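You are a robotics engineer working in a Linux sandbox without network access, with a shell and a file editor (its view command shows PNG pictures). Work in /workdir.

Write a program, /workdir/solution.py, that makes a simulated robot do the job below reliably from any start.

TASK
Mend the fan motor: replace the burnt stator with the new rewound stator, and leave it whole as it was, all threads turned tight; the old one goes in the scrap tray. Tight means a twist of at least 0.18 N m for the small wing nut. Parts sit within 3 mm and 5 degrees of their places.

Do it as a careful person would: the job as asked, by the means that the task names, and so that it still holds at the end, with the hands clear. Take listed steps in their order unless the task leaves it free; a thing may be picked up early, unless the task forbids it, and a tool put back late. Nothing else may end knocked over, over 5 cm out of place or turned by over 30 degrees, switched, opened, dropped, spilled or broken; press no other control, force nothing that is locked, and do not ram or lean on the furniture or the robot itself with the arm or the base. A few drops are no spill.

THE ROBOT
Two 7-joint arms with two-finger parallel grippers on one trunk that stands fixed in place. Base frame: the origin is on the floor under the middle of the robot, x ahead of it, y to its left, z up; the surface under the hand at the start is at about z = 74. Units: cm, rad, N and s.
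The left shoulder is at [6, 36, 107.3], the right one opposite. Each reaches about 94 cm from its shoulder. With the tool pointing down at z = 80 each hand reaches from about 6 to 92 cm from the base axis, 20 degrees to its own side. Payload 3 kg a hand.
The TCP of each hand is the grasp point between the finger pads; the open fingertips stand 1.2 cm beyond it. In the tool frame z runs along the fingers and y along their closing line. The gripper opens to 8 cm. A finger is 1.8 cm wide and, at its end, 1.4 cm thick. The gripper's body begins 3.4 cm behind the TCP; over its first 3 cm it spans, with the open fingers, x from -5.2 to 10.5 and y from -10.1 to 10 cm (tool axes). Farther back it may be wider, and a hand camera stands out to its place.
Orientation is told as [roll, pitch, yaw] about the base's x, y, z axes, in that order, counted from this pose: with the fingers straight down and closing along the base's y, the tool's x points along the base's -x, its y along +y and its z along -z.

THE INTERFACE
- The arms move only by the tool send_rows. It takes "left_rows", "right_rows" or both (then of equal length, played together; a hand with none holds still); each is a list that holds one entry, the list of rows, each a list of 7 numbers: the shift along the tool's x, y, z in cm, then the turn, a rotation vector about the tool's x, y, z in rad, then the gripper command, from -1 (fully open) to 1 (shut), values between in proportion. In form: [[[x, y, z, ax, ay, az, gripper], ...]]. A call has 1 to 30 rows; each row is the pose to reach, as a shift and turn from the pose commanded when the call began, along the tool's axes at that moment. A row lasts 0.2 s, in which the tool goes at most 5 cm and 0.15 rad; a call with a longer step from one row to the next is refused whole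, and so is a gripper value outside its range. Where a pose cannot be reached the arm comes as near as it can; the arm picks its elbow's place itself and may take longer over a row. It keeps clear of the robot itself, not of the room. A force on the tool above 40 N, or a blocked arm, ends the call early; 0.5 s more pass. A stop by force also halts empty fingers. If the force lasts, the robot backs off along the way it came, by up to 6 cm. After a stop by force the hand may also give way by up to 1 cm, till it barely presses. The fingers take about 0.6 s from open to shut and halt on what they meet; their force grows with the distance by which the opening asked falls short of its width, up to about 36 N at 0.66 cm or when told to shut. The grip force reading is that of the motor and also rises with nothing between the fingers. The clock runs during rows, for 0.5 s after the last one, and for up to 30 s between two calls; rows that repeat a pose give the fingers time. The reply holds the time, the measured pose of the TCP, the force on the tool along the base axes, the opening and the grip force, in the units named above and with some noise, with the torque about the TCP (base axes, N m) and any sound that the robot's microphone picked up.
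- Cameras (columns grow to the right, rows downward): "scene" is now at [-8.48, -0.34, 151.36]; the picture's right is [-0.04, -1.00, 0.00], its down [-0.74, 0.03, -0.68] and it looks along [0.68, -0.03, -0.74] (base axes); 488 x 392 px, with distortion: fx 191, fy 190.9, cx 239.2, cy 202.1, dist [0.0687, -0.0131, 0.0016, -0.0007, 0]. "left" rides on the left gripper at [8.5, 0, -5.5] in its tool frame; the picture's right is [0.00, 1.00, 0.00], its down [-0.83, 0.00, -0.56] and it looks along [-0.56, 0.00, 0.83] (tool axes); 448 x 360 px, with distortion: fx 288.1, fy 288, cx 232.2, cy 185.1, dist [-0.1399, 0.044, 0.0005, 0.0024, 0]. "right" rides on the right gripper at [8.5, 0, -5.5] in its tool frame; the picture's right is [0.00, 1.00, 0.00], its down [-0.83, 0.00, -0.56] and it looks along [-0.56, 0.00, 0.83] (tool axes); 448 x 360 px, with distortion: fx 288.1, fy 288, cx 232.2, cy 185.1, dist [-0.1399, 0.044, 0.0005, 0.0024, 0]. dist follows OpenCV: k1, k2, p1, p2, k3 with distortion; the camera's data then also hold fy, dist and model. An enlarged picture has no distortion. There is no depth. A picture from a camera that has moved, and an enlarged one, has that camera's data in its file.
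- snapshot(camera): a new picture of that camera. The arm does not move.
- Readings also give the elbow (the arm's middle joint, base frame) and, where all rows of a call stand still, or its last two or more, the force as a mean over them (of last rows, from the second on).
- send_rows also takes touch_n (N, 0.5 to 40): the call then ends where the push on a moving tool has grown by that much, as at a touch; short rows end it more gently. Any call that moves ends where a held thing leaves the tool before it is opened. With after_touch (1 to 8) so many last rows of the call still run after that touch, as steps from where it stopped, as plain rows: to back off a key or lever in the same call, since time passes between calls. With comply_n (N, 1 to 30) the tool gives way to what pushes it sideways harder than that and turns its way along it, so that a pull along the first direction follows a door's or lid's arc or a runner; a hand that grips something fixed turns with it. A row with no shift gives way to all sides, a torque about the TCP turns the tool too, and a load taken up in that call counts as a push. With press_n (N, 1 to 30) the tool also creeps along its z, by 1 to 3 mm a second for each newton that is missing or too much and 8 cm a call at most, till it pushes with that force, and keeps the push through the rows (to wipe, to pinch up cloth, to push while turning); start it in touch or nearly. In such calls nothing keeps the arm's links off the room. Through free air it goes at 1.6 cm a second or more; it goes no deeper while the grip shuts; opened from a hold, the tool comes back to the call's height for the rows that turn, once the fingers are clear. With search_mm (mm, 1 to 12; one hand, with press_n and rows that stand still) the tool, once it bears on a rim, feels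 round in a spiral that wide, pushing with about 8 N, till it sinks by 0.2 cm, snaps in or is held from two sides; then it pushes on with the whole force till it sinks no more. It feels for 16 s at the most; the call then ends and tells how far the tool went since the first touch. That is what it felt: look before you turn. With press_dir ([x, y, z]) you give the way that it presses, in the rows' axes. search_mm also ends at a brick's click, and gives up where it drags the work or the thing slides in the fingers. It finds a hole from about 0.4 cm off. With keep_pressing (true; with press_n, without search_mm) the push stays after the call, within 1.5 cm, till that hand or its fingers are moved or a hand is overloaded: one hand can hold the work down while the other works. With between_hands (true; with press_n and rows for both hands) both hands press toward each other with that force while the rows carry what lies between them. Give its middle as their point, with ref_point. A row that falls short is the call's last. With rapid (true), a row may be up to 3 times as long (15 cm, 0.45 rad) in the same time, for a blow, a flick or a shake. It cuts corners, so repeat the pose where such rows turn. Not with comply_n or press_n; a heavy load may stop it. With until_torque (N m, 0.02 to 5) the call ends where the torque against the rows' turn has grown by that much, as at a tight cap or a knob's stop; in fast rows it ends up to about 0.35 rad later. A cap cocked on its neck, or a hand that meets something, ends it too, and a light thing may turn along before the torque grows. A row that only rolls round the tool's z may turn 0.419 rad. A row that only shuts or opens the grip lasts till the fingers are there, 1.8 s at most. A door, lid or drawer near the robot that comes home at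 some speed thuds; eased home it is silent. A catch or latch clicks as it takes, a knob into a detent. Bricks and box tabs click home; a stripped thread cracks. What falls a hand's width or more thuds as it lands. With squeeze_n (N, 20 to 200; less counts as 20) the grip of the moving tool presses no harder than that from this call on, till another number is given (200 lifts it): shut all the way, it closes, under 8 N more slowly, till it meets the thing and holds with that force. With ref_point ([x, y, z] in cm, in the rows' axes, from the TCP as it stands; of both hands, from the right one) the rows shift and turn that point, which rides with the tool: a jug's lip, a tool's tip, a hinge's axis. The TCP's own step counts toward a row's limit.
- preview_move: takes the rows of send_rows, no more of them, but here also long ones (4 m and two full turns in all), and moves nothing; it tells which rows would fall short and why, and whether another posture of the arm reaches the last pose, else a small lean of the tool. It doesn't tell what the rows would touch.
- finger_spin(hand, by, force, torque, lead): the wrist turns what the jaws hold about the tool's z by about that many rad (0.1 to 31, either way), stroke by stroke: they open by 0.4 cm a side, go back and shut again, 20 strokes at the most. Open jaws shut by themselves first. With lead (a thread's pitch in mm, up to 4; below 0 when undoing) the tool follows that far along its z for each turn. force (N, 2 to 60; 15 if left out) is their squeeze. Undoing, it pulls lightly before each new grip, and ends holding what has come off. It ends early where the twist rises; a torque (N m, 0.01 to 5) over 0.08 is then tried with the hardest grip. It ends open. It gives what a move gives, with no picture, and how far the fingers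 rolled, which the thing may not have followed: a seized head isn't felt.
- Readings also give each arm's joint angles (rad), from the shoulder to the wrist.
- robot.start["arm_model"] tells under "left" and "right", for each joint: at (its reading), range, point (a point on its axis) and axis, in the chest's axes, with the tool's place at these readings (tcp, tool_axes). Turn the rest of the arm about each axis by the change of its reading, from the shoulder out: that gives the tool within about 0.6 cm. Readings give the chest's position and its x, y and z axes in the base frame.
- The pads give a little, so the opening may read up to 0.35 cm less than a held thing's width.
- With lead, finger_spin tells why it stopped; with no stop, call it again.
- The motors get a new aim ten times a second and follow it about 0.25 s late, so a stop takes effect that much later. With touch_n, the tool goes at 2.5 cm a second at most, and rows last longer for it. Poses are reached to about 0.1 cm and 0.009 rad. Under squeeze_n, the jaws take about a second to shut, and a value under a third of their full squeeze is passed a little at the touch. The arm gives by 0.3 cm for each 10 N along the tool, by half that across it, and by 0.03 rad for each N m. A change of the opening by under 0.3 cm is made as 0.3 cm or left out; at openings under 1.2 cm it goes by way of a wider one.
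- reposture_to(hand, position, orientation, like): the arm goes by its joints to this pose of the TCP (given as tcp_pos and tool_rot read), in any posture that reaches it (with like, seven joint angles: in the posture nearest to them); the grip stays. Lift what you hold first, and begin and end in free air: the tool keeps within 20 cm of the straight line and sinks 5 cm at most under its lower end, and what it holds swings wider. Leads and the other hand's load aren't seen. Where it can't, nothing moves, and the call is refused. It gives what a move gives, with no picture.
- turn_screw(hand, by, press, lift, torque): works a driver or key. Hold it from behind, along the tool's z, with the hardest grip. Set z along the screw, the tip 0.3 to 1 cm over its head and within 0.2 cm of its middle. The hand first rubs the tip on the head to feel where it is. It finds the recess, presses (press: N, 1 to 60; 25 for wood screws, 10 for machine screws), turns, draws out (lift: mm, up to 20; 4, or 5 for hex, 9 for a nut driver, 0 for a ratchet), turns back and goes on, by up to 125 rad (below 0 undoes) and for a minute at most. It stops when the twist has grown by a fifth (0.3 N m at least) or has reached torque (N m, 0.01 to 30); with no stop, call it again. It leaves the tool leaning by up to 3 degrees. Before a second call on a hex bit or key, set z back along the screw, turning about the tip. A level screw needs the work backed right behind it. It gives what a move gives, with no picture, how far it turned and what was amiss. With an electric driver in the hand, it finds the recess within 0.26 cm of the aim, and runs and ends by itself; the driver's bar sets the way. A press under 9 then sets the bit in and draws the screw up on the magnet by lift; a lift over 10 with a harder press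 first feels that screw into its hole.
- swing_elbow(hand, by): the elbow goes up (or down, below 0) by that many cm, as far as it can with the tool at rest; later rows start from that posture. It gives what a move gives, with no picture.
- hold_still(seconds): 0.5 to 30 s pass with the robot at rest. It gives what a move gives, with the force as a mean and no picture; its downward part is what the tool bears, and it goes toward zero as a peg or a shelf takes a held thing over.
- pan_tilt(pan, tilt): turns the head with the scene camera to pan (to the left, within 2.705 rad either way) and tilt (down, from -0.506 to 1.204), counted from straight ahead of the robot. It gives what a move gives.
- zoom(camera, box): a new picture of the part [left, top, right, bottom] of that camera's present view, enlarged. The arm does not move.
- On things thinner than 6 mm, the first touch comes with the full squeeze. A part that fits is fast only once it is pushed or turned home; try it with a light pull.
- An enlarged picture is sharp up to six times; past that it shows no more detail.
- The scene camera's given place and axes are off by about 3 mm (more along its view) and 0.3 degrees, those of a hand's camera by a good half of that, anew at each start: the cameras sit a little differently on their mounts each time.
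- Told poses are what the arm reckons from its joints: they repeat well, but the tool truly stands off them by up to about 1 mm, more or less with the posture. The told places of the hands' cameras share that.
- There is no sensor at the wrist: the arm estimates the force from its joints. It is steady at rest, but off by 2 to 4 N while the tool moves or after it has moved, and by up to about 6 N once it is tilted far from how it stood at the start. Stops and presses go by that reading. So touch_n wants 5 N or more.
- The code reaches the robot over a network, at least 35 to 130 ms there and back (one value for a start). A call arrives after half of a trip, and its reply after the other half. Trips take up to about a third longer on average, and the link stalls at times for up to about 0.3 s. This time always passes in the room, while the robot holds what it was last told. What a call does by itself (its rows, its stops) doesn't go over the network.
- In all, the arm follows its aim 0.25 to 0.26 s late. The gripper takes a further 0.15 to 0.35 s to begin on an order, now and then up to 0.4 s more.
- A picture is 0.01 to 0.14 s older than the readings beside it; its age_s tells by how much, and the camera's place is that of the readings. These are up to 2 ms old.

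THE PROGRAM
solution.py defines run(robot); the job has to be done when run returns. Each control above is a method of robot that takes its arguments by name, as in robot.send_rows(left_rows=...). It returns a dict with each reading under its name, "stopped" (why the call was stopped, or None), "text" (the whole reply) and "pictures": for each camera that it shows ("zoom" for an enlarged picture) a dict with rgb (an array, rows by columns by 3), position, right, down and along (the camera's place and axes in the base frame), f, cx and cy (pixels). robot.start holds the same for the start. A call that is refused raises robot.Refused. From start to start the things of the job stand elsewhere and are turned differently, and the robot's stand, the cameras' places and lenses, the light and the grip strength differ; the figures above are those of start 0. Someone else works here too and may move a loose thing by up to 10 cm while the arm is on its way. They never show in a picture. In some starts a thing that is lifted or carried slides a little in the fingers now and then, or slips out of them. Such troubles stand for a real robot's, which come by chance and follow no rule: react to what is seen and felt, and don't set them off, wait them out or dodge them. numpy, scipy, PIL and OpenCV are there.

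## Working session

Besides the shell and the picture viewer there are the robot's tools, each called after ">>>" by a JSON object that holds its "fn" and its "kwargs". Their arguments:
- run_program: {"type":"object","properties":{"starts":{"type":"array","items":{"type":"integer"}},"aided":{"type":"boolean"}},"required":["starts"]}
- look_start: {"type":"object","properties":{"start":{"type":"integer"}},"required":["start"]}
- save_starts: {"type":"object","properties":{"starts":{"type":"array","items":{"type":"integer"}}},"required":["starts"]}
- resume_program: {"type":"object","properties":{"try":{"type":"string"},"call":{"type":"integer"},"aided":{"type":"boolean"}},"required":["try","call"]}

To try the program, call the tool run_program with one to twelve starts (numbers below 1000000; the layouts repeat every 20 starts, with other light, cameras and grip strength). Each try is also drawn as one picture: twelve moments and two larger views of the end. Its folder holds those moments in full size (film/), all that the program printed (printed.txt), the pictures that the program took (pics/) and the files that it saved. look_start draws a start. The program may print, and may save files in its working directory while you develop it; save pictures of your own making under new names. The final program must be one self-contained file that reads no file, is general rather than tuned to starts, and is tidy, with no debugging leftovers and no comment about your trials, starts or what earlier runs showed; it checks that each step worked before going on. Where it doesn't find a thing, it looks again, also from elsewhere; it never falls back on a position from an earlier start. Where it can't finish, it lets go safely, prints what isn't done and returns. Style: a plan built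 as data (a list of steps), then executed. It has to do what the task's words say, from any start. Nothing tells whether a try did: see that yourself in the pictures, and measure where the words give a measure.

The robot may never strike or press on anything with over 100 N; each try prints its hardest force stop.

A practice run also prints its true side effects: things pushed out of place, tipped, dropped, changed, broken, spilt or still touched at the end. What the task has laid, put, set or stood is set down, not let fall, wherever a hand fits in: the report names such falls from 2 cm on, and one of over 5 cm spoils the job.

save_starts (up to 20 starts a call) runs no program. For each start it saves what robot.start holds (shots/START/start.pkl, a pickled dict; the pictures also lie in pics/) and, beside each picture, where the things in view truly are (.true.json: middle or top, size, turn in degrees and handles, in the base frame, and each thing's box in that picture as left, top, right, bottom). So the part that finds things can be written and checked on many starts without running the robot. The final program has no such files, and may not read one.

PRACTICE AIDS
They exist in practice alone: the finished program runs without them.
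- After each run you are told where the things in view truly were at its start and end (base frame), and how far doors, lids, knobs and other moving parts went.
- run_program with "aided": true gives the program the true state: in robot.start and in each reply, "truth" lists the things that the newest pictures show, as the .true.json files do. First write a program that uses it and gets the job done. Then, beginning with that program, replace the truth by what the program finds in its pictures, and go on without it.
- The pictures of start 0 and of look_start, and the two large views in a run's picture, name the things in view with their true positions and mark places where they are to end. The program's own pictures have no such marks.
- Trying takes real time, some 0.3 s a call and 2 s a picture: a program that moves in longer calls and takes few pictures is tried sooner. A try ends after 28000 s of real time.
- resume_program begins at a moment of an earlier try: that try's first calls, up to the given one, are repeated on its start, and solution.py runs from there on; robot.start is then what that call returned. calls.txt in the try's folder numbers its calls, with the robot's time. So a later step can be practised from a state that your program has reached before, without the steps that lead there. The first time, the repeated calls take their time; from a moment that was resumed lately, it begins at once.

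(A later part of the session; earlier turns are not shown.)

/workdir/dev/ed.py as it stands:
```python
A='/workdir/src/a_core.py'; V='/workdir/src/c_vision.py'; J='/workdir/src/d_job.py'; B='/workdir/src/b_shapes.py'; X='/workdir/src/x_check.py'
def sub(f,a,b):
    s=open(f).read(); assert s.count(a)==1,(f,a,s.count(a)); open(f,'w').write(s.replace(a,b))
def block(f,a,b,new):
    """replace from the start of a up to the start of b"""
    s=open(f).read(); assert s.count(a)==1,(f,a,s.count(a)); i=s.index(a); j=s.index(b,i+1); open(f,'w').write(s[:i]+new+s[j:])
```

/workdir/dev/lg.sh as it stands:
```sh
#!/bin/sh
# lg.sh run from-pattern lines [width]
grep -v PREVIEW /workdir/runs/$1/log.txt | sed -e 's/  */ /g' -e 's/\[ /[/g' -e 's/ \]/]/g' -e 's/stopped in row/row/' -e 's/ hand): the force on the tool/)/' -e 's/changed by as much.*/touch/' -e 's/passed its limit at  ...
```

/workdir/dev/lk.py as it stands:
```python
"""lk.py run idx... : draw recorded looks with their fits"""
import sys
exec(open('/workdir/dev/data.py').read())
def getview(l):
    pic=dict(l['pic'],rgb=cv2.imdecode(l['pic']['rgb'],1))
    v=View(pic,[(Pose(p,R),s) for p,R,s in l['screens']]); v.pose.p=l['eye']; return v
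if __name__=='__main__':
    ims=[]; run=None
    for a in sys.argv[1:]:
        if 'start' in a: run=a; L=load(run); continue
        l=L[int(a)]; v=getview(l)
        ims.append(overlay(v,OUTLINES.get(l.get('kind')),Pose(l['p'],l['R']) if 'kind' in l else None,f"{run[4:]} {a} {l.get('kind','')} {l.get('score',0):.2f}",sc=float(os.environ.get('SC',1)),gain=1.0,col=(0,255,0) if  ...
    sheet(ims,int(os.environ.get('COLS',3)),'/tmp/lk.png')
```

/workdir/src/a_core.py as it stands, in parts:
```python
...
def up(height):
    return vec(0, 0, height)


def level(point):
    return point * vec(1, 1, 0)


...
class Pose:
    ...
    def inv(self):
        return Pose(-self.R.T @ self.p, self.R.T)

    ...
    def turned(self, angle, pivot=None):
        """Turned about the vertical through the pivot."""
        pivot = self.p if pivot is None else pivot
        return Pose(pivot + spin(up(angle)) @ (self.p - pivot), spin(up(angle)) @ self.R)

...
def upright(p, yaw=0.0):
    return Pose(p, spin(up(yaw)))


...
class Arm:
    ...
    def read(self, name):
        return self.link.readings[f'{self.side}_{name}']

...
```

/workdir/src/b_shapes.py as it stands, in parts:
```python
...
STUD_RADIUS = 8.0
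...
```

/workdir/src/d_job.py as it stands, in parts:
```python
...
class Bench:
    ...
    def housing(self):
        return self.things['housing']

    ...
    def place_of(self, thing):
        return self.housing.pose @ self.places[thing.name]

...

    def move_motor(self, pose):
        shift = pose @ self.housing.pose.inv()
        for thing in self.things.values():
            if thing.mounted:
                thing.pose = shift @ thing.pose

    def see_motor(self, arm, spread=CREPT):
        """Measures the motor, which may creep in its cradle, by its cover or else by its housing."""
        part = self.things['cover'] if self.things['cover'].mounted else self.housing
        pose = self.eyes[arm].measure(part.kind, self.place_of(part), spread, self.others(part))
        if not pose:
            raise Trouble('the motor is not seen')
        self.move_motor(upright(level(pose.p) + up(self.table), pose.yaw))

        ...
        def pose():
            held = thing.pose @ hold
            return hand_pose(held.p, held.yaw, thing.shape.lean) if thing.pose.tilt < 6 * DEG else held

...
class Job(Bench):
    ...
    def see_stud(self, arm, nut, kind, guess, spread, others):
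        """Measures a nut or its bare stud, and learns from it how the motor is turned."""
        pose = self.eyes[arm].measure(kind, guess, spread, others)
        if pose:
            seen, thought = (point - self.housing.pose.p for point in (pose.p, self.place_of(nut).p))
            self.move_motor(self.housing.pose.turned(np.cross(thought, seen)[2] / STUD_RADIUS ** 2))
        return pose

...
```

>>> {"fn": "run_program", "kwargs": {"starts": [40,41,42,43,44,45,46,47,48,49,50,51], "aided": true}}

```text
start 40: the program ran to its end; ended at 1044 s after 757 calls; force stops 1, the hardest at 62 N; side effects: none; picture: runs/035_start40/film.png
truly, at the start (base frame, cm): rewound stator middle [66.0, 24.3, 81.7], turned -101.0 degrees; top cover middle [49.4, -5.0, 81.7], turned -90.0 degrees; clip-on capacitor middle [47.6, -6.5, 86.8], turned -120.0 degrees; small wing nut middle [56.5, -5.0, 83.4], turned -90.0 degrees; small wing nut middle [44.5, 1.9, 83.4], turned -90.0 degrees; small wing nut middle [44.5, -11.9, 83.4], turned -90.0 degrees; burnt stator middle [48.5, -5.0, 82.8], turned -90.0 degrees; scrap top [53.5, -37.0, 74.4], turned -90.0 degrees; stator rest block middle [66.0, 24.3, 75.3], turned -101.0 degrees; scrap tray middle [53.5, -37.0, 75.5], turned -90.0 degrees; motor housing middle [48.5, -5.0, 80.0], turned -90.0 degrees; motor leaflet middle [75.1, -11.3, 87.3], turned -85.0 degrees
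truly, at the end (base frame, cm): rewound stator middle [48.4, -4.9, 82.8], turned -107.0 degrees; top cover middle [49.4, -4.9, 81.7], turned -92.0 degrees; clip-on capacitor middle [36.2, 8.8, 76.6], turned -60.0 degrees; small wing nut middle [56.4, -5.2, 83.4], turned 59.0 degrees; small wing nut middle [44.7, 2.1, 83.4], turned -169.0 degrees; small wing nut middle [44.2, -11.7, 83.4], turned 129.0 degrees; burnt stator middle [53.4, -36.9, 80.2], turned -149.0 degrees; scrap top [53.5, -37.0, 74.4], turned -90.0 degrees; scrap tray middle [53.5, -37.0, 75.5], turned -90.0 degrees; stator rest block middle [66.0, 24.3, 75.3], turned -101.0 degrees; white spirit bottle middle [65.0, 75.0, 100.1], turned -90.0 degrees; motor housing middle [48.4, -4.9, 80.0], turned -92.0 degrees
screw on third nut: the right arm stopped: stopped in row 4 (right hand): the force on the tool passed its limit at 62 N (the readings are from
screw on third nut: the motor is not seen
screw on third nut: the motor is not seen
screw on third nut: the motor is not seen
screw on third nut: the motor is not seen
screw on third nut: the motor is not seen
screw on third nut: the motor is not seen
Not done: screw on third nut

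start 41: the program ran to its end; ended at 1125 s after 835 calls; force stops 0; side effects: none; picture: runs/035_start41/film.png
truly, at the start (base frame, cm): rewound stator middle [40.8, 31.5, 79.8], turned -179.0 degrees; top cover middle [49.4, 10.0, 81.7], turned -90.0 degrees; clip-on capacitor middle [47.6, 8.5, 86.8], turned -120.0 degrees; small wing nut middle [56.5, 10.0, 83.4], turned -90.0 degrees; small wing nut middle [44.5, 16.9, 83.4], turned -90.0 degrees; small wing nut middle [44.5, 3.1, 83.4], turned -90.0 degrees; burnt stator middle [48.5, 10.0, 82.8], turned -90.0 degrees; scrap top [53.5, -22.0, 74.4], turned -90.0 degrees; scrap tray middle [53.5, -22.0, 75.5], turned -90.0 degrees; motor leaflet middle [79.1, 0.7, 87.3], turned -99.0 degrees; stator rest block middle [53.5, 40.0, 75.3], turned -90.0 degrees; motor housing middle [48.5, 10.0, 80.0], turned -90.0 degrees
truly, at the end (base frame, cm): rewound stator middle [48.4, 10.0, 82.8], turned -179.0 degrees; top cover middle [49.3, 10.0, 81.7], turned -90.0 degrees; clip-on capacitor middle [32.7, 0.9, 76.6], turned -118.0 degrees; small wing nut middle [56.4, 9.9, 83.4], turned 68.0 degrees; small wing nut middle [44.5, 16.9, 83.4], turned -158.0 degrees; small wing nut middle [44.4, 3.1, 83.4], turned 115.0 degrees; burnt stator middle [53.4, -22.0, 80.2], turned -38.0 degrees; scrap top [53.5, -22.0, 74.4], turned -90.0 degrees; stator rest block middle [53.5, 40.0, 75.3], turned -90.0 degrees; scrap tray middle [53.5, -22.0, 75.5], turned -90.0 degrees; motor housing middle [48.4, 10.0, 80.0], turned -90.0 degrees
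fit thrust ring: the thrust ring is no longer under the hand
tighten third nut: the motor is not seen
tighten third nut: the motor is not seen
tighten third nut: the motor is not seen
tighten third nut: the motor is not seen
tighten third nut: the motor is not seen
tighten third nut: the motor is not seen
tighten third nut: the motor is not seen
Not done: tighten third nut

start 42: the program ran to its end; ended at 1159 s after 852 calls; force stops 0; side effects: none; picture: runs/035_start42/film.png
truly, at the start (base frame, cm): rewound stator middle [46.8, 30.9, 81.7], turned -105.0 degrees; top cover middle [54.5, 5.0, 81.7], turned -90.0 degrees; clip-on capacitor middle [52.6, 3.5, 86.8], turned -120.0 degrees; small wing nut middle [61.5, 5.0, 83.4], turned -90.0 degrees; small wing nut middle [49.5, 11.9, 83.4], turned -90.0 degrees; small wing nut middle [49.5, -1.9, 83.4], turned -90.0 degrees; burnt stator middle [53.5, 5.0, 82.8], turned -90.0 degrees; scrap top [58.5, -27.0, 74.4], turned -90.0 degrees; stator rest block middle [46.8, 30.9, 75.3], turned -105.0 degrees; motor housing middle [53.5, 5.0, 80.0], turned -90.0 degrees; scrap tray middle [58.5, -27.0, 75.5], turned -90.0 degrees; motor leaflet middle [82.8, 8.6, 87.3], turned -95.0 degrees
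truly, at the end (base frame, cm): rewound stator middle [53.3, 5.0, 82.8], turned -105.0 degrees; top cover middle [54.3, 5.0, 81.7], turned -89.0 degrees; clip-on capacitor middle [41.5, 18.4, 76.6], turned -65.0 degrees; small wing nut middle [61.3, 5.1, 83.4], turned 64.0 degrees; small wing nut middle [49.3, 11.9, 83.4], turned -165.0 degrees; small wing nut middle [49.4, -1.9, 83.4], turned 123.0 degrees; burnt stator middle [58.5, -27.0, 80.2], turned -2.0 degrees; scrap top [58.5, -27.0, 74.4], turned -90.0 degrees; stator rest block middle [46.7, 30.9, 75.3], turned -105.0 degrees; scrap tray middle [58.5, -27.0, 75.5], turned -90.0 degrees
fit thrust ring: the thrust ring is no longer under the hand
fit thrust ring: the thrust ring does not go home
tighten third nut: the motor is not seen
tighten third nut: the motor is not seen
tighten third nut: the motor is not seen
tighten third nut: the motor is not seen
tighten third nut: the motor is not seen
tighten third nut: the motor is not seen
tighten third nut: the motor is not seen
Not done: tighten third nut

start 43: the program ran to its end; ended at 1117 s after 782 calls; force stops 0; side effects: none; picture: runs/035_start43/film.png
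truly, at the start (base frame, cm): rewound stator middle [61.0, 21.8, 81.7], turned -83.0 degrees; top cover middle [59.4, -5.0, 81.7], turned -90.0 degrees; clip-on capacitor middle [57.6, -6.5, 86.8], turned -120.0 degrees; small wing nut middle [66.5, -5.0, 83.4], turned -90.0 degrees; small wing nut middle [54.5, -11.9, 83.4], turned -90.0 degrees; burnt stator middle [58.5, -5.0, 82.8], turned -90.0 degrees; scrap top [63.5, -37.0, 74.4], turned -90.0 degrees; stator rest block middle [61.0, 21.8, 75.3], turned -83.0 degrees; scrap tray middle [63.5, -37.0, 75.5], turned -90.0 degrees; motor housing middle [58.5, -5.0, 80.0], turned -90.0 degrees; motor leaflet middle [90.8, -4.5, 87.3], turned -86.0 degrees
truly, at the end (base frame, cm): rewound stator middle [58.3, -4.9, 82.8], turned -92.0 degrees; thrust ring middle [58.3, -4.9, 82.7], turned -108.0 degrees; top cover middle [59.3, -4.9, 81.7], turned -91.0 degrees; clip-on capacitor middle [46.3, 8.6, 76.6], turned -61.0 degrees; small wing nut middle [66.3, -5.0, 83.4], turned 63.0 degrees; small wing nut middle [54.3, -11.8, 83.4], turned 50.0 degrees; burnt stator middle [63.5, -37.1, 80.2], turned 165.0 degrees; scrap top [63.5, -37.0, 74.4], turned -90.0 degrees; scrap tray middle [63.5, -37.0, 75.5], turned -90.0 degrees; stator rest block middle [61.0, 21.8, 75.3], turned -83.0 degrees
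tighten first nut: the motor is not seen
tighten first nut: the motor is not seen
tighten first nut: the motor is not seen
tighten first nut: the motor is not seen
tighten first nut: the motor is not seen
tighten first nut: the motor is not seen
tighten first nut: the motor is not seen
Not done: tighten first nut

start 44: the program ran to its end; ended at 1060 s after 801 calls; force stops 0; side effects: none; picture: runs/035_start44/film.png
truly, at the start (base frame, cm): rewound stator middle [78.7, 34.1, 81.7], turned -83.0 degrees; top cover middle [64.5, 5.0, 81.7], turned -90.0 degrees; clip-on capacitor middle [62.6, 3.5, 86.8], turned -120.0 degrees; small wing nut middle [71.5, 5.0, 83.4], turned -90.0 degrees; small wing nut middle [59.5, 11.9, 83.4], turned -90.0 degrees; small wing nut middle [59.5, -1.9, 83.4], turned -90.0 degrees; burnt stator middle [63.5, 5.0, 82.8], turned -90.0 degrees; scrap top [68.5, -27.0, 74.4], turned -90.0 degrees; scrap tray middle [68.5, -27.0, 75.5], turned -90.0 degrees; motor housing middle [63.5, 5.0, 80.0], turned -90.0 degrees; motor leaflet middle [91.1, -4.5, 87.3], turned -89.0 degrees
truly, at the end (base frame, cm): rewound stator middle [63.4, 4.6, 82.8], turned -90.0 degrees; top cover middle [64.3, 4.6, 81.7], turned -91.0 degrees; clip-on capacitor middle [51.3, 18.5, 76.6], turned -61.0 degrees; small wing nut middle [71.4, 4.5, 83.4], turned 67.0 degrees; small wing nut middle [59.5, 11.6, 83.4], turned -163.0 degrees; small wing nut middle [59.3, -2.3, 83.4], turned 123.0 degrees; burnt stator middle [68.9, -27.0, 80.2], turned 56.0 degrees; scrap top [68.5, -27.0, 74.4], turned -90.0 degrees; scrap tray middle [68.5, -27.0, 75.5], turned -90.0 degrees
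tighten third nut: the motor is not seen
tighten third nut: the motor is not seen
tighten third nut: the motor is not seen
tighten third nut: the motor is not seen
tighten third nut: the motor is not seen
tighten third nut: the motor is not seen
tighten third nut: the motor is not seen
Not done: tighten third nut

start 45: the program ran to its end; ended at 3571 s after 1018 calls; force stops 0; side effects: none; picture: runs/035_start45/film.png
truly, at the start (base frame, cm): rewound stator middle [65.4, 18.7, 81.7], turned -115.0 degrees; top cover middle [59.4, -5.0, 81.7], turned -90.0 degrees; clip-on capacitor middle [57.6, -6.5, 86.8], turned -120.0 degrees; small wing nut middle [66.5, -5.0, 83.4], turned -90.0 degrees; small wing nut middle [54.5, 1.9, 83.4], turned -90.0 degrees; small wing nut middle [54.5, -11.9, 83.4], turned -90.0 degrees; burnt stator middle [58.5, -5.0, 82.8], turned -90.0 degrees; scrap top [63.5, -37.0, 74.4], turned -90.0 degrees; stator rest block middle [65.4, 18.7, 75.3], turned -115.0 degrees; motor housing middle [58.5, -5.0, 80.0], turned -90.0 degrees; scrap tray middle [63.5, -37.0, 75.5], turned -90.0 degrees; motor leaflet middle [89.0, -1.2, 87.3], turned -102.0 degrees
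truly, at the end (base frame, cm): rewound stator middle [65.4, 18.7, 81.7], turned -115.0 degrees; top cover middle [59.4, -5.0, 81.7], turned -90.0 degrees; clip-on capacitor middle [35.2, 8.2, 75.3], turned -111.0 degrees; small wing nut middle [66.5, -5.0, 83.4], turned -90.0 degrees; small wing nut middle [54.5, 1.9, 83.4], turned -90.0 degrees; small wing nut middle [54.5, -11.9, 83.4], turned -90.0 degrees; burnt stator middle [58.5, -5.0, 82.8], turned -90.0 degrees; scrap top [63.5, -37.0, 74.4], turned -90.0 degrees; scrap tray middle [63.5, -37.0, 75.5], turned -90.0 degrees; stator rest block middle [65.4, 18.7, 75.3], turned -115.0 degrees
take off capacitor: the capacitor slipped in the fingers
take off capacitor: the capacitor is not to be seen
take off capacitor: the capacitor does not lie ready to be taken
take off capacitor: the capacitor is not to be seen
take off capacitor: the capacitor does not lie ready to be taken
take off capacitor: the capacitor is not to be seen
take off capacitor: the capacitor does not lie ready to be taken
Not done: take off capacitor

start 46: the program ran to its end; ended at 842 s after 606 calls; force stops 0; side effects: none; picture: runs/035_start46/film.png
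truly, at the start (base frame, cm): rewound stator middle [45.7, 20.1, 79.8], turned 13.0 degrees; top cover middle [54.4, 0.0, 81.7], turned -90.0 degrees; clip-on capacitor middle [52.6, -1.5, 86.8], turned -120.0 degrees; small wing nut middle [61.5, 0.0, 83.4], turned -90.0 degrees; small wing nut middle [49.5, 6.9, 83.4], turned -90.0 degrees; small wing nut middle [49.5, -6.9, 83.4], turned -90.0 degrees; burnt stator middle [53.5, 0.0, 82.8], turned -90.0 degrees; scrap top [58.5, -32.0, 74.4], turned -90.0 degrees; stator rest block middle [58.5, 30.0, 75.3], turned -90.0 degrees; motor leaflet middle [79.9, 1.8, 87.3], turned -86.0 degrees; motor housing middle [53.5, 0.0, 80.0], turned -90.0 degrees; scrap tray middle [58.5, -32.0, 75.5], turned -90.0 degrees
truly, at the end (base frame, cm): rewound stator middle [53.5, 0.3, 82.8], turned 16.0 degrees; top cover middle [54.4, 0.4, 81.7], turned -90.0 degrees; clip-on capacitor middle [41.1, 11.8, 76.6], turned -58.0 degrees; small wing nut middle [38.5, 2.6, 74.9], turned 62.0 degrees; small wing nut middle [49.4, 7.2, 83.4], turned -165.0 degrees; small wing nut middle [40.5, -10.0, 74.9], turned 119.0 degrees; burnt stator middle [58.6, -32.0, 80.2], turned -173.0 degrees; scrap top [58.5, -32.0, 74.4], turned -90.0 degrees; stator rest block middle [58.5, 30.0, 75.3], turned -90.0 degrees; scrap tray middle [58.5, -32.0, 75.5], turned -90.0 degrees
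screw on first nut: no hand has room to move the first nut
screw on first nut: no hand has room to move the first nut
screw on first nut: no hand has room to move the first nut
screw on first nut: no hand has room to move the first nut
screw on first nut: no hand has room to move the first nut
screw on first nut: no hand has room to move the first nut
screw on first nut: no hand has room to move the first nut
Not done: screw on first nut

start 47: the program ran to its end; ended at 1165 s after 811 calls; force stops 0; side effects: none; picture: runs/035_start47/film.png
truly, at the start (base frame, cm): rewound stator middle [57.3, 24.8, 81.7], turned -98.0 degrees; top cover middle [64.5, 5.0, 81.7], turned -90.0 degrees; clip-on capacitor middle [62.6, 3.5, 86.8], turned -120.0 degrees; small wing nut middle [71.5, 5.0, 83.4], turned -90.0 degrees; small wing nut middle [59.5, 11.9, 83.4], turned -90.0 degrees; small wing nut middle [59.5, -1.9, 83.4], turned -90.0 degrees; burnt stator middle [63.5, 5.0, 82.8], turned -90.0 degrees; scrap top [68.5, -27.0, 74.4], turned -90.0 degrees; stator rest block middle [57.3, 24.8, 75.3], turned -98.0 degrees; scrap tray middle [68.5, -27.0, 75.5], turned -90.0 degrees; motor housing middle [63.5, 5.0, 80.0], turned -90.0 degrees
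truly, at the end (base frame, cm): rewound stator middle [63.6, 5.1, 82.8], turned -105.0 degrees; top cover middle [64.5, 5.1, 81.7], turned -89.0 degrees; clip-on capacitor middle [50.5, -9.2, 76.6], turned -91.0 degrees; small wing nut middle [71.5, 5.1, 83.4], turned 66.0 degrees; small wing nut middle [59.5, 12.0, 83.4], turned -161.0 degrees; burnt stator middle [68.6, -27.0, 80.2], turned -9.0 degrees; scrap top [68.5, -27.0, 74.4], turned -90.0 degrees; stator rest block middle [57.3, 24.8, 75.3], turned -98.0 degrees; scrap tray middle [68.5, -27.0, 75.5], turned -90.0 degrees
tighten first nut: the motor is not seen
tighten first nut: the motor is not seen
tighten first nut: the motor is not seen
tighten first nut: the motor is not seen
tighten first nut: the motor is not seen
tighten first nut: the motor is not seen
tighten first nut: the motor is not seen
Not done: tighten first nut

start 48: the program ran to its end; ended at 329 s after 345 calls; force stops 0; side effects: fm nut1 is still touched; picture: runs/035_start48/film.png
truly, at the start (base frame, cm): rewound stator middle [47.3, 26.4, 79.8], turned 179.0 degrees; top cover middle [44.4, 10.0, 81.7], turned -90.0 degrees; clip-on capacitor middle [42.6, 8.5, 86.8], turned -120.0 degrees; small wing nut middle [51.5, 10.0, 83.4], turned -90.0 degrees; small wing nut middle [39.5, 16.9, 83.4], turned -90.0 degrees; small wing nut middle [39.5, 3.1, 83.4], turned -90.0 degrees; burnt stator middle [43.5, 10.0, 82.8], turned -90.0 degrees; scrap top [48.5, -22.0, 74.4], turned -90.0 degrees; stator rest block middle [48.5, 40.0, 75.3], turned -90.0 degrees; motor leaflet middle [68.4, 17.3, 87.3], turned -100.0 degrees; motor housing middle [43.5, 10.0, 80.0], turned -90.0 degrees; scrap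 tray middle [48.5, -22.0, 75.5], turned -90.0 degrees
truly, at the end (base frame, cm): rewound stator middle [47.3, 26.4, 79.8], turned 179.0 degrees; top cover middle [44.4, 10.0, 81.7], turned -88.0 degrees; clip-on capacitor middle [31.4, 23.6, 76.6], turned -60.0 degrees; small wing nut middle [28.6, 12.7, 74.9], turned 61.0 degrees; small wing nut middle [39.2, 16.6, 109.5], turned 179.0 degrees; small wing nut middle [30.5, 0.0, 74.9], turned 119.0 degrees; burnt stator middle [43.5, 10.0, 82.8], turned -88.0 degrees; scrap top [48.5, -22.0, 74.4], turned -90.0 degrees; motor housing middle [43.5, 10.0, 80.0], turned -88.0 degrees; scrap tray middle [48.5, -22.0, 75.5], turned -90.0 degrees; motor leaflet middle [68.4, 17.3, 87.3], turned -100.0 degrees; stator rest block middle [48.5, 40.0, 75.3], turned -90.0 degrees
unscrew second nut: no hand has room to move the second nut
unscrew second nut: no hand has room to move the second nut
unscrew second nut: no hand has room to move the second nut
unscrew second nut: no hand has room to move the second nut
unscrew second nut: no hand has room to move the second nut
unscrew second nut: no hand has room to move the second nut
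unscrew second nut: no hand has room to move the second nut
stand down: no hand has room to move the second nut
stand down: no hand has room to move the second nut
Not done: unscrew second nut

start 49: the program ran to its end; ended at 964 s after 717 calls; force stops 0; side effects: none; picture: runs/035_start49/film.png
truly, at the start (base frame, cm): rewound stator middle [58.0, 33.1, 81.7], turned -95.0 degrees; top cover middle [59.5, 10.0, 81.7], turned -90.0 degrees; clip-on capacitor middle [57.6, 8.5, 86.8], turned -120.0 degrees; small wing nut middle [66.5, 10.0, 83.4], turned -90.0 degrees; small wing nut middle [54.5, 16.9, 83.4], turned -90.0 degrees; small wing nut middle [54.5, 3.1, 83.4], turned -90.0 degrees; burnt stator middle [58.5, 10.0, 82.8], turned -90.0 degrees; scrap top [63.5, -22.0, 74.4], turned -90.0 degrees; scrap tray middle [63.5, -22.0, 75.5], turned -90.0 degrees; stator rest block middle [58.0, 33.1, 75.3], turned -95.0 degrees; motor housing middle [58.5, 10.0, 80.0], turned -90.0 degrees; motor leaflet middle [88.1, 22.7, 87.3], turned -76.0 degrees
truly, at the end (base frame, cm): rewound stator middle [58.4, 9.9, 82.8], turned -89.0 degrees; top cover middle [59.4, 10.0, 81.7], turned -88.0 degrees; clip-on capacitor middle [44.3, 21.1, 76.6], turned -60.0 degrees; small wing nut middle [66.4, 10.2, 83.4], turned 65.0 degrees; small wing nut middle [54.2, 16.7, 83.4], turned -170.0 degrees; small wing nut middle [54.6, 2.9, 83.4], turned -84.0 degrees; burnt stator middle [63.5, -22.1, 80.2], turned 12.0 degrees; scrap top [63.5, -22.0, 74.4], turned -90.0 degrees; stator rest block middle [57.9, 33.1, 75.3], turned -95.0 degrees; scrap tray middle [63.5, -22.0, 75.5], turned -90.0 degrees; motor housing middle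 [58.4, 9.9, 80.0], turned -88.0 degrees
screw on third nut: the fingers do not lie flat on the third nut
screw on third nut: the motor is not seen
screw on third nut: the motor is not seen
screw on third nut: the motor is not seen
screw on third nut: the motor is not seen
screw on third nut: the motor is not seen
screw on third nut: the motor is not seen
Not done: screw on third nut

start 50: the program ran to its end; ended at 1095 s after 791 calls; force stops 0; side effects: none; picture: runs/035_start50/film.png
truly, at the start (base frame, cm): rewound stator middle [76.2, 29.0, 81.7], turned -108.0 degrees; top cover middle [64.4, 10.0, 81.7], turned -90.0 degrees; clip-on capacitor middle [62.6, 8.5, 86.8], turned -120.0 degrees; small wing nut middle [71.5, 10.0, 83.4], turned -90.0 degrees; small wing nut middle [59.5, 16.9, 83.4], turned -90.0 degrees; small wing nut middle [59.5, 3.1, 83.4], turned -90.0 degrees; burnt stator middle [63.5, 10.0, 82.8], turned -90.0 degrees; scrap top [68.5, -22.0, 74.4], turned -90.0 degrees; scrap tray middle [68.5, -22.0, 75.5], turned -90.0 degrees; stator rest block middle [76.2, 29.0, 75.3], turned -108.0 degrees; motor housing middle [63.5, 10.0, 80.0], turned -90.0 degrees
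truly, at the end (base frame, cm): rewound stator middle [63.5, 9.6, 82.8], turned -103.0 degrees; top cover middle [64.5, 9.6, 81.7], turned -91.0 degrees; clip-on capacitor middle [47.6, 3.5, 76.6], turned -121.0 degrees; small wing nut middle [71.5, 9.5, 83.4], turned 56.0 degrees; small wing nut middle [59.6, 16.6, 83.4], turned -177.0 degrees; small wing nut middle [59.4, 2.7, 83.4], turned 121.0 degrees; burnt stator middle [68.6, -22.2, 80.2], turned 62.0 degrees; scrap top [68.5, -22.0, 74.4], turned -90.0 degrees; scrap tray middle [68.5, -22.0, 75.5], turned -90.0 degrees
unscrew first nut: the first nut slipped in the fingers
tighten third nut: the motor is not seen
tighten third nut: the motor is not seen
tighten third nut: the motor is not seen
tighten third nut: the motor is not seen
tighten third nut: the motor is not seen
tighten third nut: the motor is not seen
tighten third nut: the motor is not seen
Not done: tighten third nut

start 51: the program ran to its end; ended at 1094 s after 780 calls; force stops 0; side effects: none; picture: runs/035_start51/film.png
truly, at the start (base frame, cm): rewound stator middle [69.9, 22.0, 79.8], turned -94.0 degrees; top cover middle [64.5, 5.0, 81.7], turned -90.0 degrees; clip-on capacitor middle [62.6, 3.5, 86.8], turned -120.0 degrees; small wing nut middle [71.5, 5.0, 83.4], turned -90.0 degrees; small wing nut middle [59.5, 11.9, 83.4], turned -90.0 degrees; small wing nut middle [59.5, -1.9, 83.4], turned -90.0 degrees; burnt stator middle [63.5, 5.0, 82.8], turned -90.0 degrees; scrap top [68.5, -27.0, 74.4], turned -90.0 degrees; motor housing middle [63.5, 5.0, 80.0], turned -90.0 degrees; stator rest block middle [68.5, 35.0, 75.3], turned -90.0 degrees; scrap tray middle [68.5, -27.0, 75.5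], turned -90.0 degrees
truly, at the end (base frame, cm): rewound stator middle [63.1, 4.9, 82.8], turned -87.0 degrees; top cover middle [64.1, 5.0, 81.7], turned -89.0 degrees; clip-on capacitor middle [51.3, 18.6, 76.6], turned -61.0 degrees; small wing nut middle [71.2, 5.2, 83.4], turned 74.0 degrees; small wing nut middle [58.9, 11.7, 83.4], turned -161.0 degrees; small wing nut middle [59.4, -2.1, 83.4], turned 123.0 degrees; burnt stator middle [68.7, -27.2, 80.2], turned 20.0 degrees; scrap top [68.5, -27.0, 74.4], turned -90.0 degrees; stator rest block middle [68.5, 35.0, 75.3], turned -90.0 degrees; scrap tray middle [68.5, -27.0, 75.5], turned -90.0 degrees
screw on second nut: the second nut slipped in the fingers
screw on second nut: the second nut slipped in the fingers
tighten third nut: the motor is not seen
tighten third nut: the motor is not seen
tighten third nut: the motor is not seen
tighten third nut: the motor is not seen
tighten third nut: the motor is not seen
tighten third nut: the motor is not seen
tighten third nut: the motor is not seen
Not done: tighten third nut
```

```bash
cd /workdir; for s in 41 43 49; do echo == $s; grep -v PREVIEW runs/035_start$s/log.txt | grep -B7 -A4 -m1 'motor is not seen' | sed -e 's/  */ /g' | cut -c1-160; done; echo; grep -h 'measure cover' runs/035_start41/log.txt | awk '{print $1,$3,$6,$7}' | tr '\n' ';'
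```

```text
== 41
 #208 1028.7 r measure nut ok 0.59 p=[44.61 3.06 83.23] yaw 95 tilt 0.1 d=[0.01 0.01 0.12] 0.2s w=4.6 ERR [0.11 0.06 0.13] yaw -0.3 truetilt 0
 #209 1052.6 r measure cover ok 0.74 p=[48.84 10.29 79. ] yaw 1 tilt 5.2 d=[ 0.26 0.2 -0.21] 0.1s w=4.62 ERR [ 0.61 0.27 -0.24] yaw 1.1 truetilt 0 BAD
 #210 1052.6 r measure nut ok 0.49 p=[44.41 3.1 82.63] yaw 100 tilt 0.0 d=[0.13 0.06 0.12] 0.2s w=4.62 ERR [0.01 0.1 0.13] yaw 0.1 truetilt 0
 WRENCH third nut 0.05 76:-0.11 83:-0.03 92:-0.14 100:-0.12 77:-0.11 55:-0.13 33:-0.07 10:0.08 -13:0.02 -35:-0.09 128:0.01 110:-0.08
done: 22 screw on third nut t=1091.1 calls=798
 #211 1095.4 r measure cover NONE 0.18 p=[48.95 10.22 79.05] yaw 2 tilt 11.9 d=[ 0.11 -0.07 -0.06] 0.1s w=4.58 ERR [ 1.13 0.28 -0.2 ] yaw 1.6 truetilt 0 BAD
 WRENCH third nut 0.05 
tighten third nut: the motor is not seen
 #212 1099.1 r measure cover NONE 0.18 p=[49.01 10.22 79.02] yaw 2 tilt 11.9 d=[ 0.17 -0.06 -0.08] 0.1s w=4.58 ERR [ 1.2 0.28 -0.23] yaw 1.5 truetilt 0 BAD
 WRENCH third nut 0.05 
tighten third nut: the motor is not seen
 #213 1102.6 r measure cover NONE 0.19 p=[49. 10.27 79.05] yaw 2 tilt 11.9 d=[ 0.16 -0.02 -0.06] 0.1s w=4.58 ERR [ 1.19 0.32 -0.2 ] yaw 1.7 truetilt 0 BAD
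== 43
done: 22 screw on third nut t=1048.4 calls=713
 #180 1052.6 r measure cover ok 0.72 p=[58.24 -5.09 79.53] yaw -0 tilt 0.0 d=[-0.12 -0.18 0.23] 0.1s w=4.6 ERR [-0.12 -0.26 0.32] yaw 0.5 truetilt 0
 #181 1052.6 r measure nut ok 0.60 p=[ 54.29 -11.76 82.57] yaw 120 tilt 0.1 d=[ 0.01 -0.46 -0.04] 0.2s w=4.6 ERR [-0.01 0.04 0.07] yaw -0.1 truetilt 0
 WRENCH third nut -0.16 96:0.15 103:0.13 112:0.24 120:0.10 114:0.19 108:0.13 103:0.16 96:0.17 91:0.12 85:0.30 79:0.35 74:0.35 68:0.45 62:0.50 57:0.34 50:0.35 45
done: 23 tighten third nut t=1081.2 calls=744
 #182 1085.6 r measure cover NONE 0.38 p=[58.64 -5.63 79.42] yaw 1 tilt 0.0 d=[ 0.4 -0.54 0.11] 0.1s w=4.52 ERR [ 0.18 -0.71 0.24] yaw 2.1 truetilt 0 BAD
 WRENCH first nut 0.06 
tighten first nut: the motor is not seen
 #183 1089.5 r measure cover NONE 0.36 p=[58.79 -4.64 79.33] yaw 1 tilt 0.0 d=[0.56 0.45 0.01] 0.1s w=4.64 ERR [0.35 0.27 0.14] yaw 2.0 truetilt 0 BAD
 WRENCH first nut 0.06 
tighten first nut: the motor is not seen
 #184 1093.4 r measure cover NONE 0.32 p=[58.69 -5.35 79.43] yaw 1 tilt 0.0 d=[ 0.45 -0.26 0.11] 0.1s w=4.64 ERR [ 0.25 -0.42 0.24] yaw 2.1 truetilt 0 BAD
== 49
 #159 895.0 r measure nut ok 0.62 p=[54.74 2.92 83.14] yaw 95 tilt 0.1 d=[-0.03 -0.04 0.27] 0.3s w=4.6 ERR [0.04 0.02 0.04] yaw -1.5 truetilt 0
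 #160 918.2 r measure cover ok 0.52 p=[58.7 9.75 79.25] yaw 2 tilt 20.7 d=[ 0.29 -0.18 0.43] 0.1s w=4.62 ERR [ 0.21 -0.2 -0.08] yaw 1.1 truetilt 0
 #161 918.2 r measure nut ok 0.39 p=[54.74 2.91 81.99] yaw 98 tilt 0.0 d=[-0.57 -0.38 0.54] 0.3s w=4.62 ERR [ 0.34 0.01 -0.51] yaw 1.9 truetilt 0 BAD
 WRENCH third nut 0.5 74:-0.09 82:0.28 90:-0.13 98:0.04
screw on third nut: the fingers do not lie flat on the third nut
 #162 935.5 r measure cover NONE 0.00 p=[58.7 9.75 77.45] yaw -0 tilt 47.7 d=[0. 0. 0.] 0.0s w=4.56 ERR [-0. -0.25 -2.56] yaw -2.0 truetilt 0 BAD
 WRENCH third nut 0.5 
screw on third nut: the motor is not seen
 #163 940.0 r measure cover NONE 0.00 p=[58.7 9.75 77.45] yaw -0 tilt 47.7 d=[0. 0. 0.] 0.0s w=4.56 ERR [-0. -0.25 -2.56] yaw -2.0 truetilt 0 BAD
 WRENCH third nut 0.5 
screw on third nut: the motor is not seen
 #164 943.8 r measure cover NONE 0.00 p=[58.7 9.75 77.45] yaw -0 tilt 47.7 d=[0. 0. 0.] 0.0s w=4.56 ERR [-0. -0.25 -2.56] yaw -2.0 truetilt 0 BAD

#12 l ok 0.56;#29 l ok 0.70;#31 l ok 0.80;#33 r ok 0.66;#35 r ok 0.76;#37 r ok 0.69;#42 l ok 0.80;#44 l ok 0.82;#49 l ok 0.71;#51 l ok 0.69;#56 l ok 0.85;#57 l ok 0.89;#58 l ok 0.90;#59 l ok 0.92;#169 l ok 0.92;#170 l ok 0.89;#171 l ok 0.88;#172 l ok 0.87;#173 l ok 0.86;#177 l ok 0.80;#182 l ok 0.75;#184 l ok 0.73;#189 l ok 0.85;#194 l ok 0.81;#196 l ok 0.80;#201 r ok 0.76;#207 r ok 0.74;#209 r ok 0.74;#211 r NONE 0.18;#212 r NONE 0.18;#213 r NONE 0.19;#214 r NONE 0.18;#215 r NONE 0.17;#216 r NONE 0.16;#217 r NONE 0.18;
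```

```bash
cd /workdir
python - <<'EOF'
exec(open('/workdir/dev/ed.py').read())
block(J,"    def move_motor(self, pose):","    def see_motor(",'''    def move_motor(self, point, yaw):
        shift = upright(level(point) + up(self.table), yaw) @ upright(self.housing.pose.p, self.housing.pose.yaw).inv()
        for thing in self.things.values():
            if thing.mounted:
                thing.pose = shift @ thing.pose

''')
sub(J,"self.move_motor(upright(level(pose.p) + up(self.table), pose.yaw))","self.move_motor(pose.p, pose.yaw)")
sub(J,"""            seen, thought = (point - self.housing.pose.p for point in (pose.p, self.place_of(nut).p))
            self.move_motor(self.housing.pose.turned(np.cross(thought, seen)[2] / STUD_RADIUS ** 2))
""","""            motor = self.housing.pose
            self.move_motor(motor.p, motor.yaw + np.cross(self.place_of(nut).p - motor.p, pose.p - motor.p)[2] / STUD_RADIUS ** 2)
""")
EOF
for s in 40 46 48; do echo == $s; grep -B6 -A5 -m1 'no hand has\|arm stopped' runs/035_start$s/log.txt | sed -e 's/  */ /g' | cut -c1-220; done
```

```text
== 40
 #169 955.9 r measure cover ok 0.71 p=[48.43 -4.91 79.22] yaw -0 tilt 8.3 d=[-0.07 -0.04 0.05] 0.1s w=4.61 ERR [-0.03 0.09 -0.01] yaw 0.5 truetilt 0
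 #170 955.9 r measure nut ok 0.61 p=[ 44.42 -11.76 83.03] yaw 94 tilt 0.1 d=[0.03 0.01 0.09] 0.3s w=4.61 ERR [ 0.02 0.04 -0.07] yaw 0.2 truetilt 0
 #171 979.3 r measure cover ok 0.82 p=[48.19 -5. 79.49] yaw -1 tilt 20.3 d=[-0.24 -0.09 0.59] 0.1s w=4.64 ERR [-0.2 -0. 0.14] yaw 1.3 truetilt 0
 #172 979.3 r measure nut ok 0.52 p=[ 44.2 -11.7 82.39] yaw 99 tilt 0.0 d=[-0.04 0.01 0.84] 0.2s w=4.64 ERR [ 0.1 0.1 -0.11] yaw -0.3 truetilt 0
 1011.8 r [] p=[ 44.06 -11.75 84.63] yaw=127.2 F=[0.6 0.9 0.6] w=0.52 stopped in row 4 (right hand): the force on the tool passed its limit at 62 N (the reading
 WRENCH third nut 0.14 75:0.06 83:0.12 90:0.10 98:0.11 77:-0.06 54:0.11 32:0.25 10:0.08 -13:0.07 -36:0.07
screw on third nut: the right arm stopped: stopped in row 4 (right hand): the force on the tool passed its limit at 62 N (the readings are from
 #173 1019.5 r measure cover NONE 0.00 p=[48.19 -5. 77.56] yaw -1 tilt 47.0 d=[0. 0. 0.] 0.0s w=4.61 ERR [-0.37 -0.11 -2.43] yaw 1.0 truetilt 0 BAD
 WRENCH third nut 0.14 
screw on third nut: the motor is not seen
 #174 1023.4 r measure cover NONE 0.00 p=[48.19 -5. 77.56] yaw -1 tilt 47.0 d=[0. 0. 0.] 0.0s w=4.61 ERR [-0.37 -0.11 -2.43] yaw 1.0 truetilt 0 BAD
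 WRENCH third nut 0.14 
== 46
 #148 762.9 l measure cover ok 0.74 p=[53.47 0.36 79.2 ] yaw 2 tilt 0.3 d=[-0.03 0.02 -0.01] 0.1s w=4.62 ERR [-0.01 0.08 0.01] yaw 1.0 truetilt 0
 #149 762.9 l measure nut ok 0.66 p=[49.29 7.08 83.06] yaw 157 tilt 0.1 d=[ 0.07 -0.06 -0.05] 0.2s w=4.62 ERR [-0.01 -0.02 -0.04] yaw -0.3 truetilt 0
 #150 786.4 l measure cover ok 0.77 p=[53.46 0.38 79.22] yaw 2 tilt 0.3 d=[-0.01 0.02 0.01] 0.1s w=4.62 ERR [-0.02 0. 0.02] yaw 2.1 truetilt 0
 #151 786.4 l measure nut ok 0.72 p=[49.37 7.19 82.55] yaw -180 tilt 0.1 d=[ 0.16 0.03 -0.01] 0.2s w=4.62 ERR [-0.03 -0.01 0.02] yaw 0.3 truetilt 0
 WRENCH second nut 0.09 -24:-0.25 -16:0.00 -8:-0.06 -0:-0.12 -22:-0.11 -44:-0.23 -66:-0.10 -87:0.06 -109:-0.05 -131:-0.04 -153:0.03 11:-0.09
done: 20 screw on second nut t=823.5 calls=584
screw on first nut: no hand has room to move the first nut
screw on first nut: no hand has room to move the first nut
screw on first nut: no hand has room to move the first nut
screw on first nut: no hand has room to move the first nut
screw on first nut: no hand has room to move the first nut
screw on first nut: no hand has room to move the first nut
== 48
 PREVIEW left hand would fall short: row 4, 5 (row 4: joint 4 at its end (1 is at the shoulder); short by 4.7 cm and 0.122 rad; another posture of the arm reac
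 PREVIEW left hand would fall short: row 4 (row 4: joint 4 at its end (1 is at the shoulder); short by 2.4 cm and 0.052 rad; another posture of the arm reaches
 PREVIEW left hand would fall short: row 4 (row 4: joint 4 at its end (1 is at the shoulder); short by 0.8 cm and 0.017 rad; another posture of the arm reaches
 PREVIEW left hand would fall short: row 4, 5 (row 4: joint 4 at its end (1 is at the shoulder); short by 5.8 cm and 0.262 rad; another posture of the arm reac
 PREVIEW left hand would fall short: row 4, 5 (row 4: joint 4 at its end (1 is at the shoulder); short by 8.7 cm and 0.367 rad; another posture of the arm reac
 PREVIEW left hand would fall short: row 4, 5 (row 4: joint 4 at its end (1 is at the shoulder); short by 3.7 cm and 0.087 rad; another posture of the arm reac
unscrew second nut: no hand has room to move the second nut
 PREVIEW left hand would fall short: row 4, 5 (row 4: joint 4 at its end (1 is at the shoulder); short by 3.7 cm and 0.0 rad; another posture of the arm reache
 PREVIEW left hand would fall short: row 4, 5 (row 4: joint 4 at its end (1 is at the shoulder); short by 3.7 cm and 0.087 rad; another posture of the arm reac
 PREVIEW left hand would fall short: row 4, 5 (row 4: joint 4 at its end (1 is at the shoulder); short by 6.0 cm and 0.0 rad; another posture of the arm reache
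 PREVIEW left hand would fall short: row 4, 5 (row 4: joint 4 at its end (1 is at the shoulder); short by 6.0 cm and 0.14 rad; another posture of the arm reach
 PREVIEW left hand would fall short: row 4 (row 4: joint 4 at its end (1 is at the shoulder); short by 1.6 cm and 0.035 rad; another posture of the arm reaches
```

```bash
cd /workdir && dev/lg.sh 035_start45 'done: 4' 60 150 | grep -v 'NONE 0.[0-2]'
```

```text
done: 4 note turn capacitor t=59.6 calls=44
 choose capacitor left yaw -120 -> [-13. 15. 73.93] yaw -60 0.1s
 #29 60.9 l capacitor ok 0.76 p=[58.44 -5.11 84.19] yaw -120 tilt 0.6 d=[-0.01 -0.04 -0.01] w=4.6 ERR [-0.02 -0.09 0.02] yaw -0.2 tt 2
 #30 73.1 l capacitor ok 0.65 p=[58.45 -5.15 89.42] yaw -121 tilt 3.7 d=[-0.03 -0.04 -0.03] w=2.68 ERR [-0.03 -0.13 -0.01] yaw 0.2 tt 2
 choose capacitor left yaw -120 -> [-13. 15. 73.93] yaw -60 0.1s
 76.4 l [] p=[53.55 -2.7 93.25] yaw=-100.1 F=[-0.7 -0.6 -0.1] w=0.0 row 4 (left hand): the held thing left the tool; the commanded pose is now the 
take off capacitor: the capacitor slipped in the fingers
 #40 137.6 s spot capacitor NONE 0.44 p=[38.11 9.14 75.25] yaw -5 tilt 90.6 d=[0.51 0.94 1.32] 6.1s ERR [-0.11 0.21 -0.01] yaw 106.1 tt 95
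 #48 137.6 s capacitor NONE 0.36 p=[59.1 -5.33 86.48] yaw -152 tilt 4.1 d=[0.7 -0.27 0.1] 0.7s ERR [22.27 -14.21 13.75] yaw -40.6 tt 95 BAD
 #56 231.6 l spot capacitor NONE 0.34 p=[32.03 11.2 75.87] yaw 2 tilt 94.9 d=[-4.77 3. 1.95] w=8.0 ERR [-1.61 0.35 0.08] yaw 113.0 tt 95 BAD
 #62 231.6 l spot capacitor NONE -0.15 p=[54.92 -8.02 82.63] yaw -0 tilt 0.0 d=[-3.49 2.34 0.] w=8.0 ERR [21.44 -16.22 9.93] yaw 111.0 tt 95 BAD
 #65 280.6 r spot capacitor NONE 0.45 p=[38.02 8.62 75.29] yaw 37 tilt 95.3 d=[1.22 -0.78 1.36] w=8.0 ERR [-0.22 -0.24 -0.15] yaw 148.1 tt 95
 #66 280.6 r capacitor NONE 0.30 p=[57.56 -5.24 87.17] yaw -132 tilt 3.0 d=[-0.85 -0.18 0.79] w=8.0 ERR [21.29 -14.61 14.55] yaw -21.2 tt 95 BAD
 #74 335.3 l spot capacitor NONE 0.37 p=[40.22 9.09 79.06] yaw 0 tilt 178.8 d=[3.41 0.09 5.13] w=8.0 ERR [3.35 0.86 1.12] yaw 111.4 tt 95 BAD
 #76 335.3 l spot capacitor NONE 0.30 p=[62.37 -5.3 82.69] yaw 177 tilt 13.4 d=[-0.62 -2.89 0.06] w=8.0 ERR [25.69 -12.81 10.04] yaw -72.5 tt 95 BAD
 #83 384.5 l spot capacitor ok 0.52 p=[37.7 8.03 78.89] yaw 62 tilt 175.5 d=[0.5 -0.97 4.96] w=8.0 ERR [1.5 -1.65 1.03] yaw 173.3 tt 95 BAD
 #87 384.5 l spot capacitor NONE 0.30 p=[49.31 1.49 87.68] yaw -177 tilt 173.6 d=[-4.5 3.9 5.05] w=8.0 ERR [16.07 -6.76 9.95] yaw -65.7 tt 95 BAD
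```

```bash
cd /workdir && SC=0.7 COLS=3 python dev/lk.py 035_start45 40 56 65 74 83 31; dev/lg.sh 035_start45 '#83 ' 400 130 | grep -v 'NONE' | head -40
```

```text
 #83 384.5 l spot capacitor ok 0.52 p=[37.7 8.03 78.89] yaw 62 tilt 175.5 d=[0.5 -0.97 4.96] w=8.0 ERR [1.5 -1.65 1.03] yaw 173.3 
 upright capacitor left p=[35.99 5.38 75.23] yaw -118 z=[0.36 0.68 -0.64]
 #112 553.6 r spot capacitor ok 0.51 p=[37.36 6.52 79.35] yaw 62 tilt 171.9 d=[0.16 -3.28 5.42] w=8.0 ERR [1.23 -2.84 1.31] yaw 17
 upright capacitor left p=[35.75 4.36 75.29] yaw 62 z=[-0.36 -0.68 -0.64]
take off capacitor: the capacitor is not to be seen
 upright capacitor left p=[35.75 4.36 75.29] yaw 62 z=[-0.36 -0.68 -0.64]
 #172 875.2 l spot capacitor ok 0.58 p=[37.82 6.82 79.44] yaw -111 tilt 161.1 d=[1.03 -2.18 5.51] w=8.0 ERR [2.34 -0.04 1.34] yaw 
 upright capacitor left p=[37.57 9.27 75.24] yaw -111 z=[0.27 0.72 -0.64]
 #196 1013.8 r spot capacitor ok 0.51 p=[37.37 6.31 79.41] yaw 63 tilt 169.8 d=[0.57 -2.29 5.49] w=8.0 ERR [1.23 -2.96 1.34] yaw 1
 upright capacitor left p=[35.75 4.27 75.3] yaw 63 z=[-0.35 -0.68 -0.64]
 #220 1142.8 r spot capacitor ok 0.54 p=[37.38 6.35 79.34] yaw 63 tilt 171.7 d=[0.19 -3.05 5.42] w=8.0 ERR [1.24 -3.02 1.31] yaw 1
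 upright capacitor left p=[35.76 4.17 75.3] yaw 63 z=[-0.35 -0.68 -0.64]
 #244 1273.5 r spot capacitor ok 0.52 p=[37.37 6.35 79.37] yaw 63 tilt 170.7 d=[0.57 -2.25 5.44] w=8.0 ERR [1.24 -2.96 1.31] yaw 1
 upright capacitor left p=[35.75 4.26 75.28] yaw 63 z=[-0.35 -0.68 -0.64]
 #268 1400.3 r spot capacitor ok 0.53 p=[36.4 3.82 79.02] yaw -102 tilt 173.3 d=[-0.4 -5.18 5.1] w=8.0 ERR [1.36 -2.47 1.26] yaw 9
 upright capacitor left p=[36.74 7.14 75.5] yaw 78 z=[-0.15 -0.75 -0.64]
 #292 1527.8 r spot capacitor ok 0.52 p=[37.42 6.02 79.3] yaw 63 tilt 168.5 d=[0.61 -2.59 5.37] w=8.0 ERR [1.28 -3.18 1.2] yaw 174
take off capacitor: the capacitor does not lie ready to be taken
 upright capacitor left p=[35.79 4.09 75.13] yaw 63 z=[-0.32 -0.63 -0.71]
 #316 1661.2 r spot capacitor ok 0.50 p=[37.37 6.33 79.34] yaw 63 tilt 170.5 d=[0.17 -3.87 5.41] w=8.0 ERR [1.24 -2.96 1.27] yaw 1
 upright capacitor left p=[35.76 4.26 75.23] yaw 63 z=[-0.35 -0.68 -0.64]
 #340 1787.3 r spot capacitor ok 0.55 p=[37.38 6.37 79.28] yaw 63 tilt 168.0 d=[0.58 -2.23 5.35] w=8.0 ERR [1.24 -2.81 1.17] yaw 1
 upright capacitor left p=[35.75 4.48 75.1] yaw 63 z=[-0.32 -0.63 -0.71]
take off capacitor: the capacitor is not to be seen
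 upright capacitor left p=[35.75 4.48 75.1] yaw 63 z=[-0.32 -0.63 -0.71]
 #396 2079.7 r spot capacitor ok 0.51 p=[37.38 6.34 79.34] yaw 63 tilt 172.1 d=[0.58 -2.25 5.41] w=8.0 ERR [1.24 -3.04 1.31] yaw 1
 upright capacitor left p=[35.75 4.14 75.31] yaw 63 z=[-0.35 -0.68 -0.64]
 #420 2206.5 r spot capacitor ok 0.53 p=[36.42 3.79 79.03] yaw -104 tilt 172.7 d=[-0.39 -5.21 5.11] w=8.0 ERR [1.38 -2.53 1.25] ya
 upright capacitor left p=[36.79 7.06 75.45] yaw 76 z=[-0.18 -0.74 -0.64]
 #444 2330.3 r spot capacitor ok 0.54 p=[37.37 6.18 79.24] yaw 63 tilt 166.8 d=[0.17 -4.02 5.31] w=8.0 ERR [1.23 -2.93 1.11] yaw 1
 upright capacitor left p=[35.74 4.39 75.01] yaw 63 z=[-0.32 -0.63 -0.71]
 #468 2450.2 r spot capacitor ok 0.54 p=[37.36 6.19 79.49] yaw 63 tilt 165.1 d=[0.56 -2.81 5.56] w=8.0 ERR [1.23 -2.83 1.33] yaw 1
 upright capacitor left p=[35.76 4.53 75.2] yaw 63 z=[-0.34 -0.68 -0.64]
 #492 2576.5 r spot capacitor ok 0.55 p=[37.38 6.3 79.43] yaw 63 tilt 165.5 d=[0.57 -2.7 5.5] w=8.0 ERR [1.24 -2.74 1.27] yaw 174.
 upright capacitor left p=[35.76 4.61 75.15] yaw 63 z=[-0.32 -0.63 -0.71]
 #516 2709.7 r spot capacitor ok 0.54 p=[37.43 6.39 79.27] yaw 62 tilt 171.1 d=[0.63 -2.21 5.34] w=8.0 ERR [1.3 -2.94 1.21] yaw 17
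take off capacitor: the capacitor does not lie ready to be taken
 upright capacitor left p=[35.81 4.28 75.18] yaw 62 z=[-0.35 -0.68 -0.64]
```

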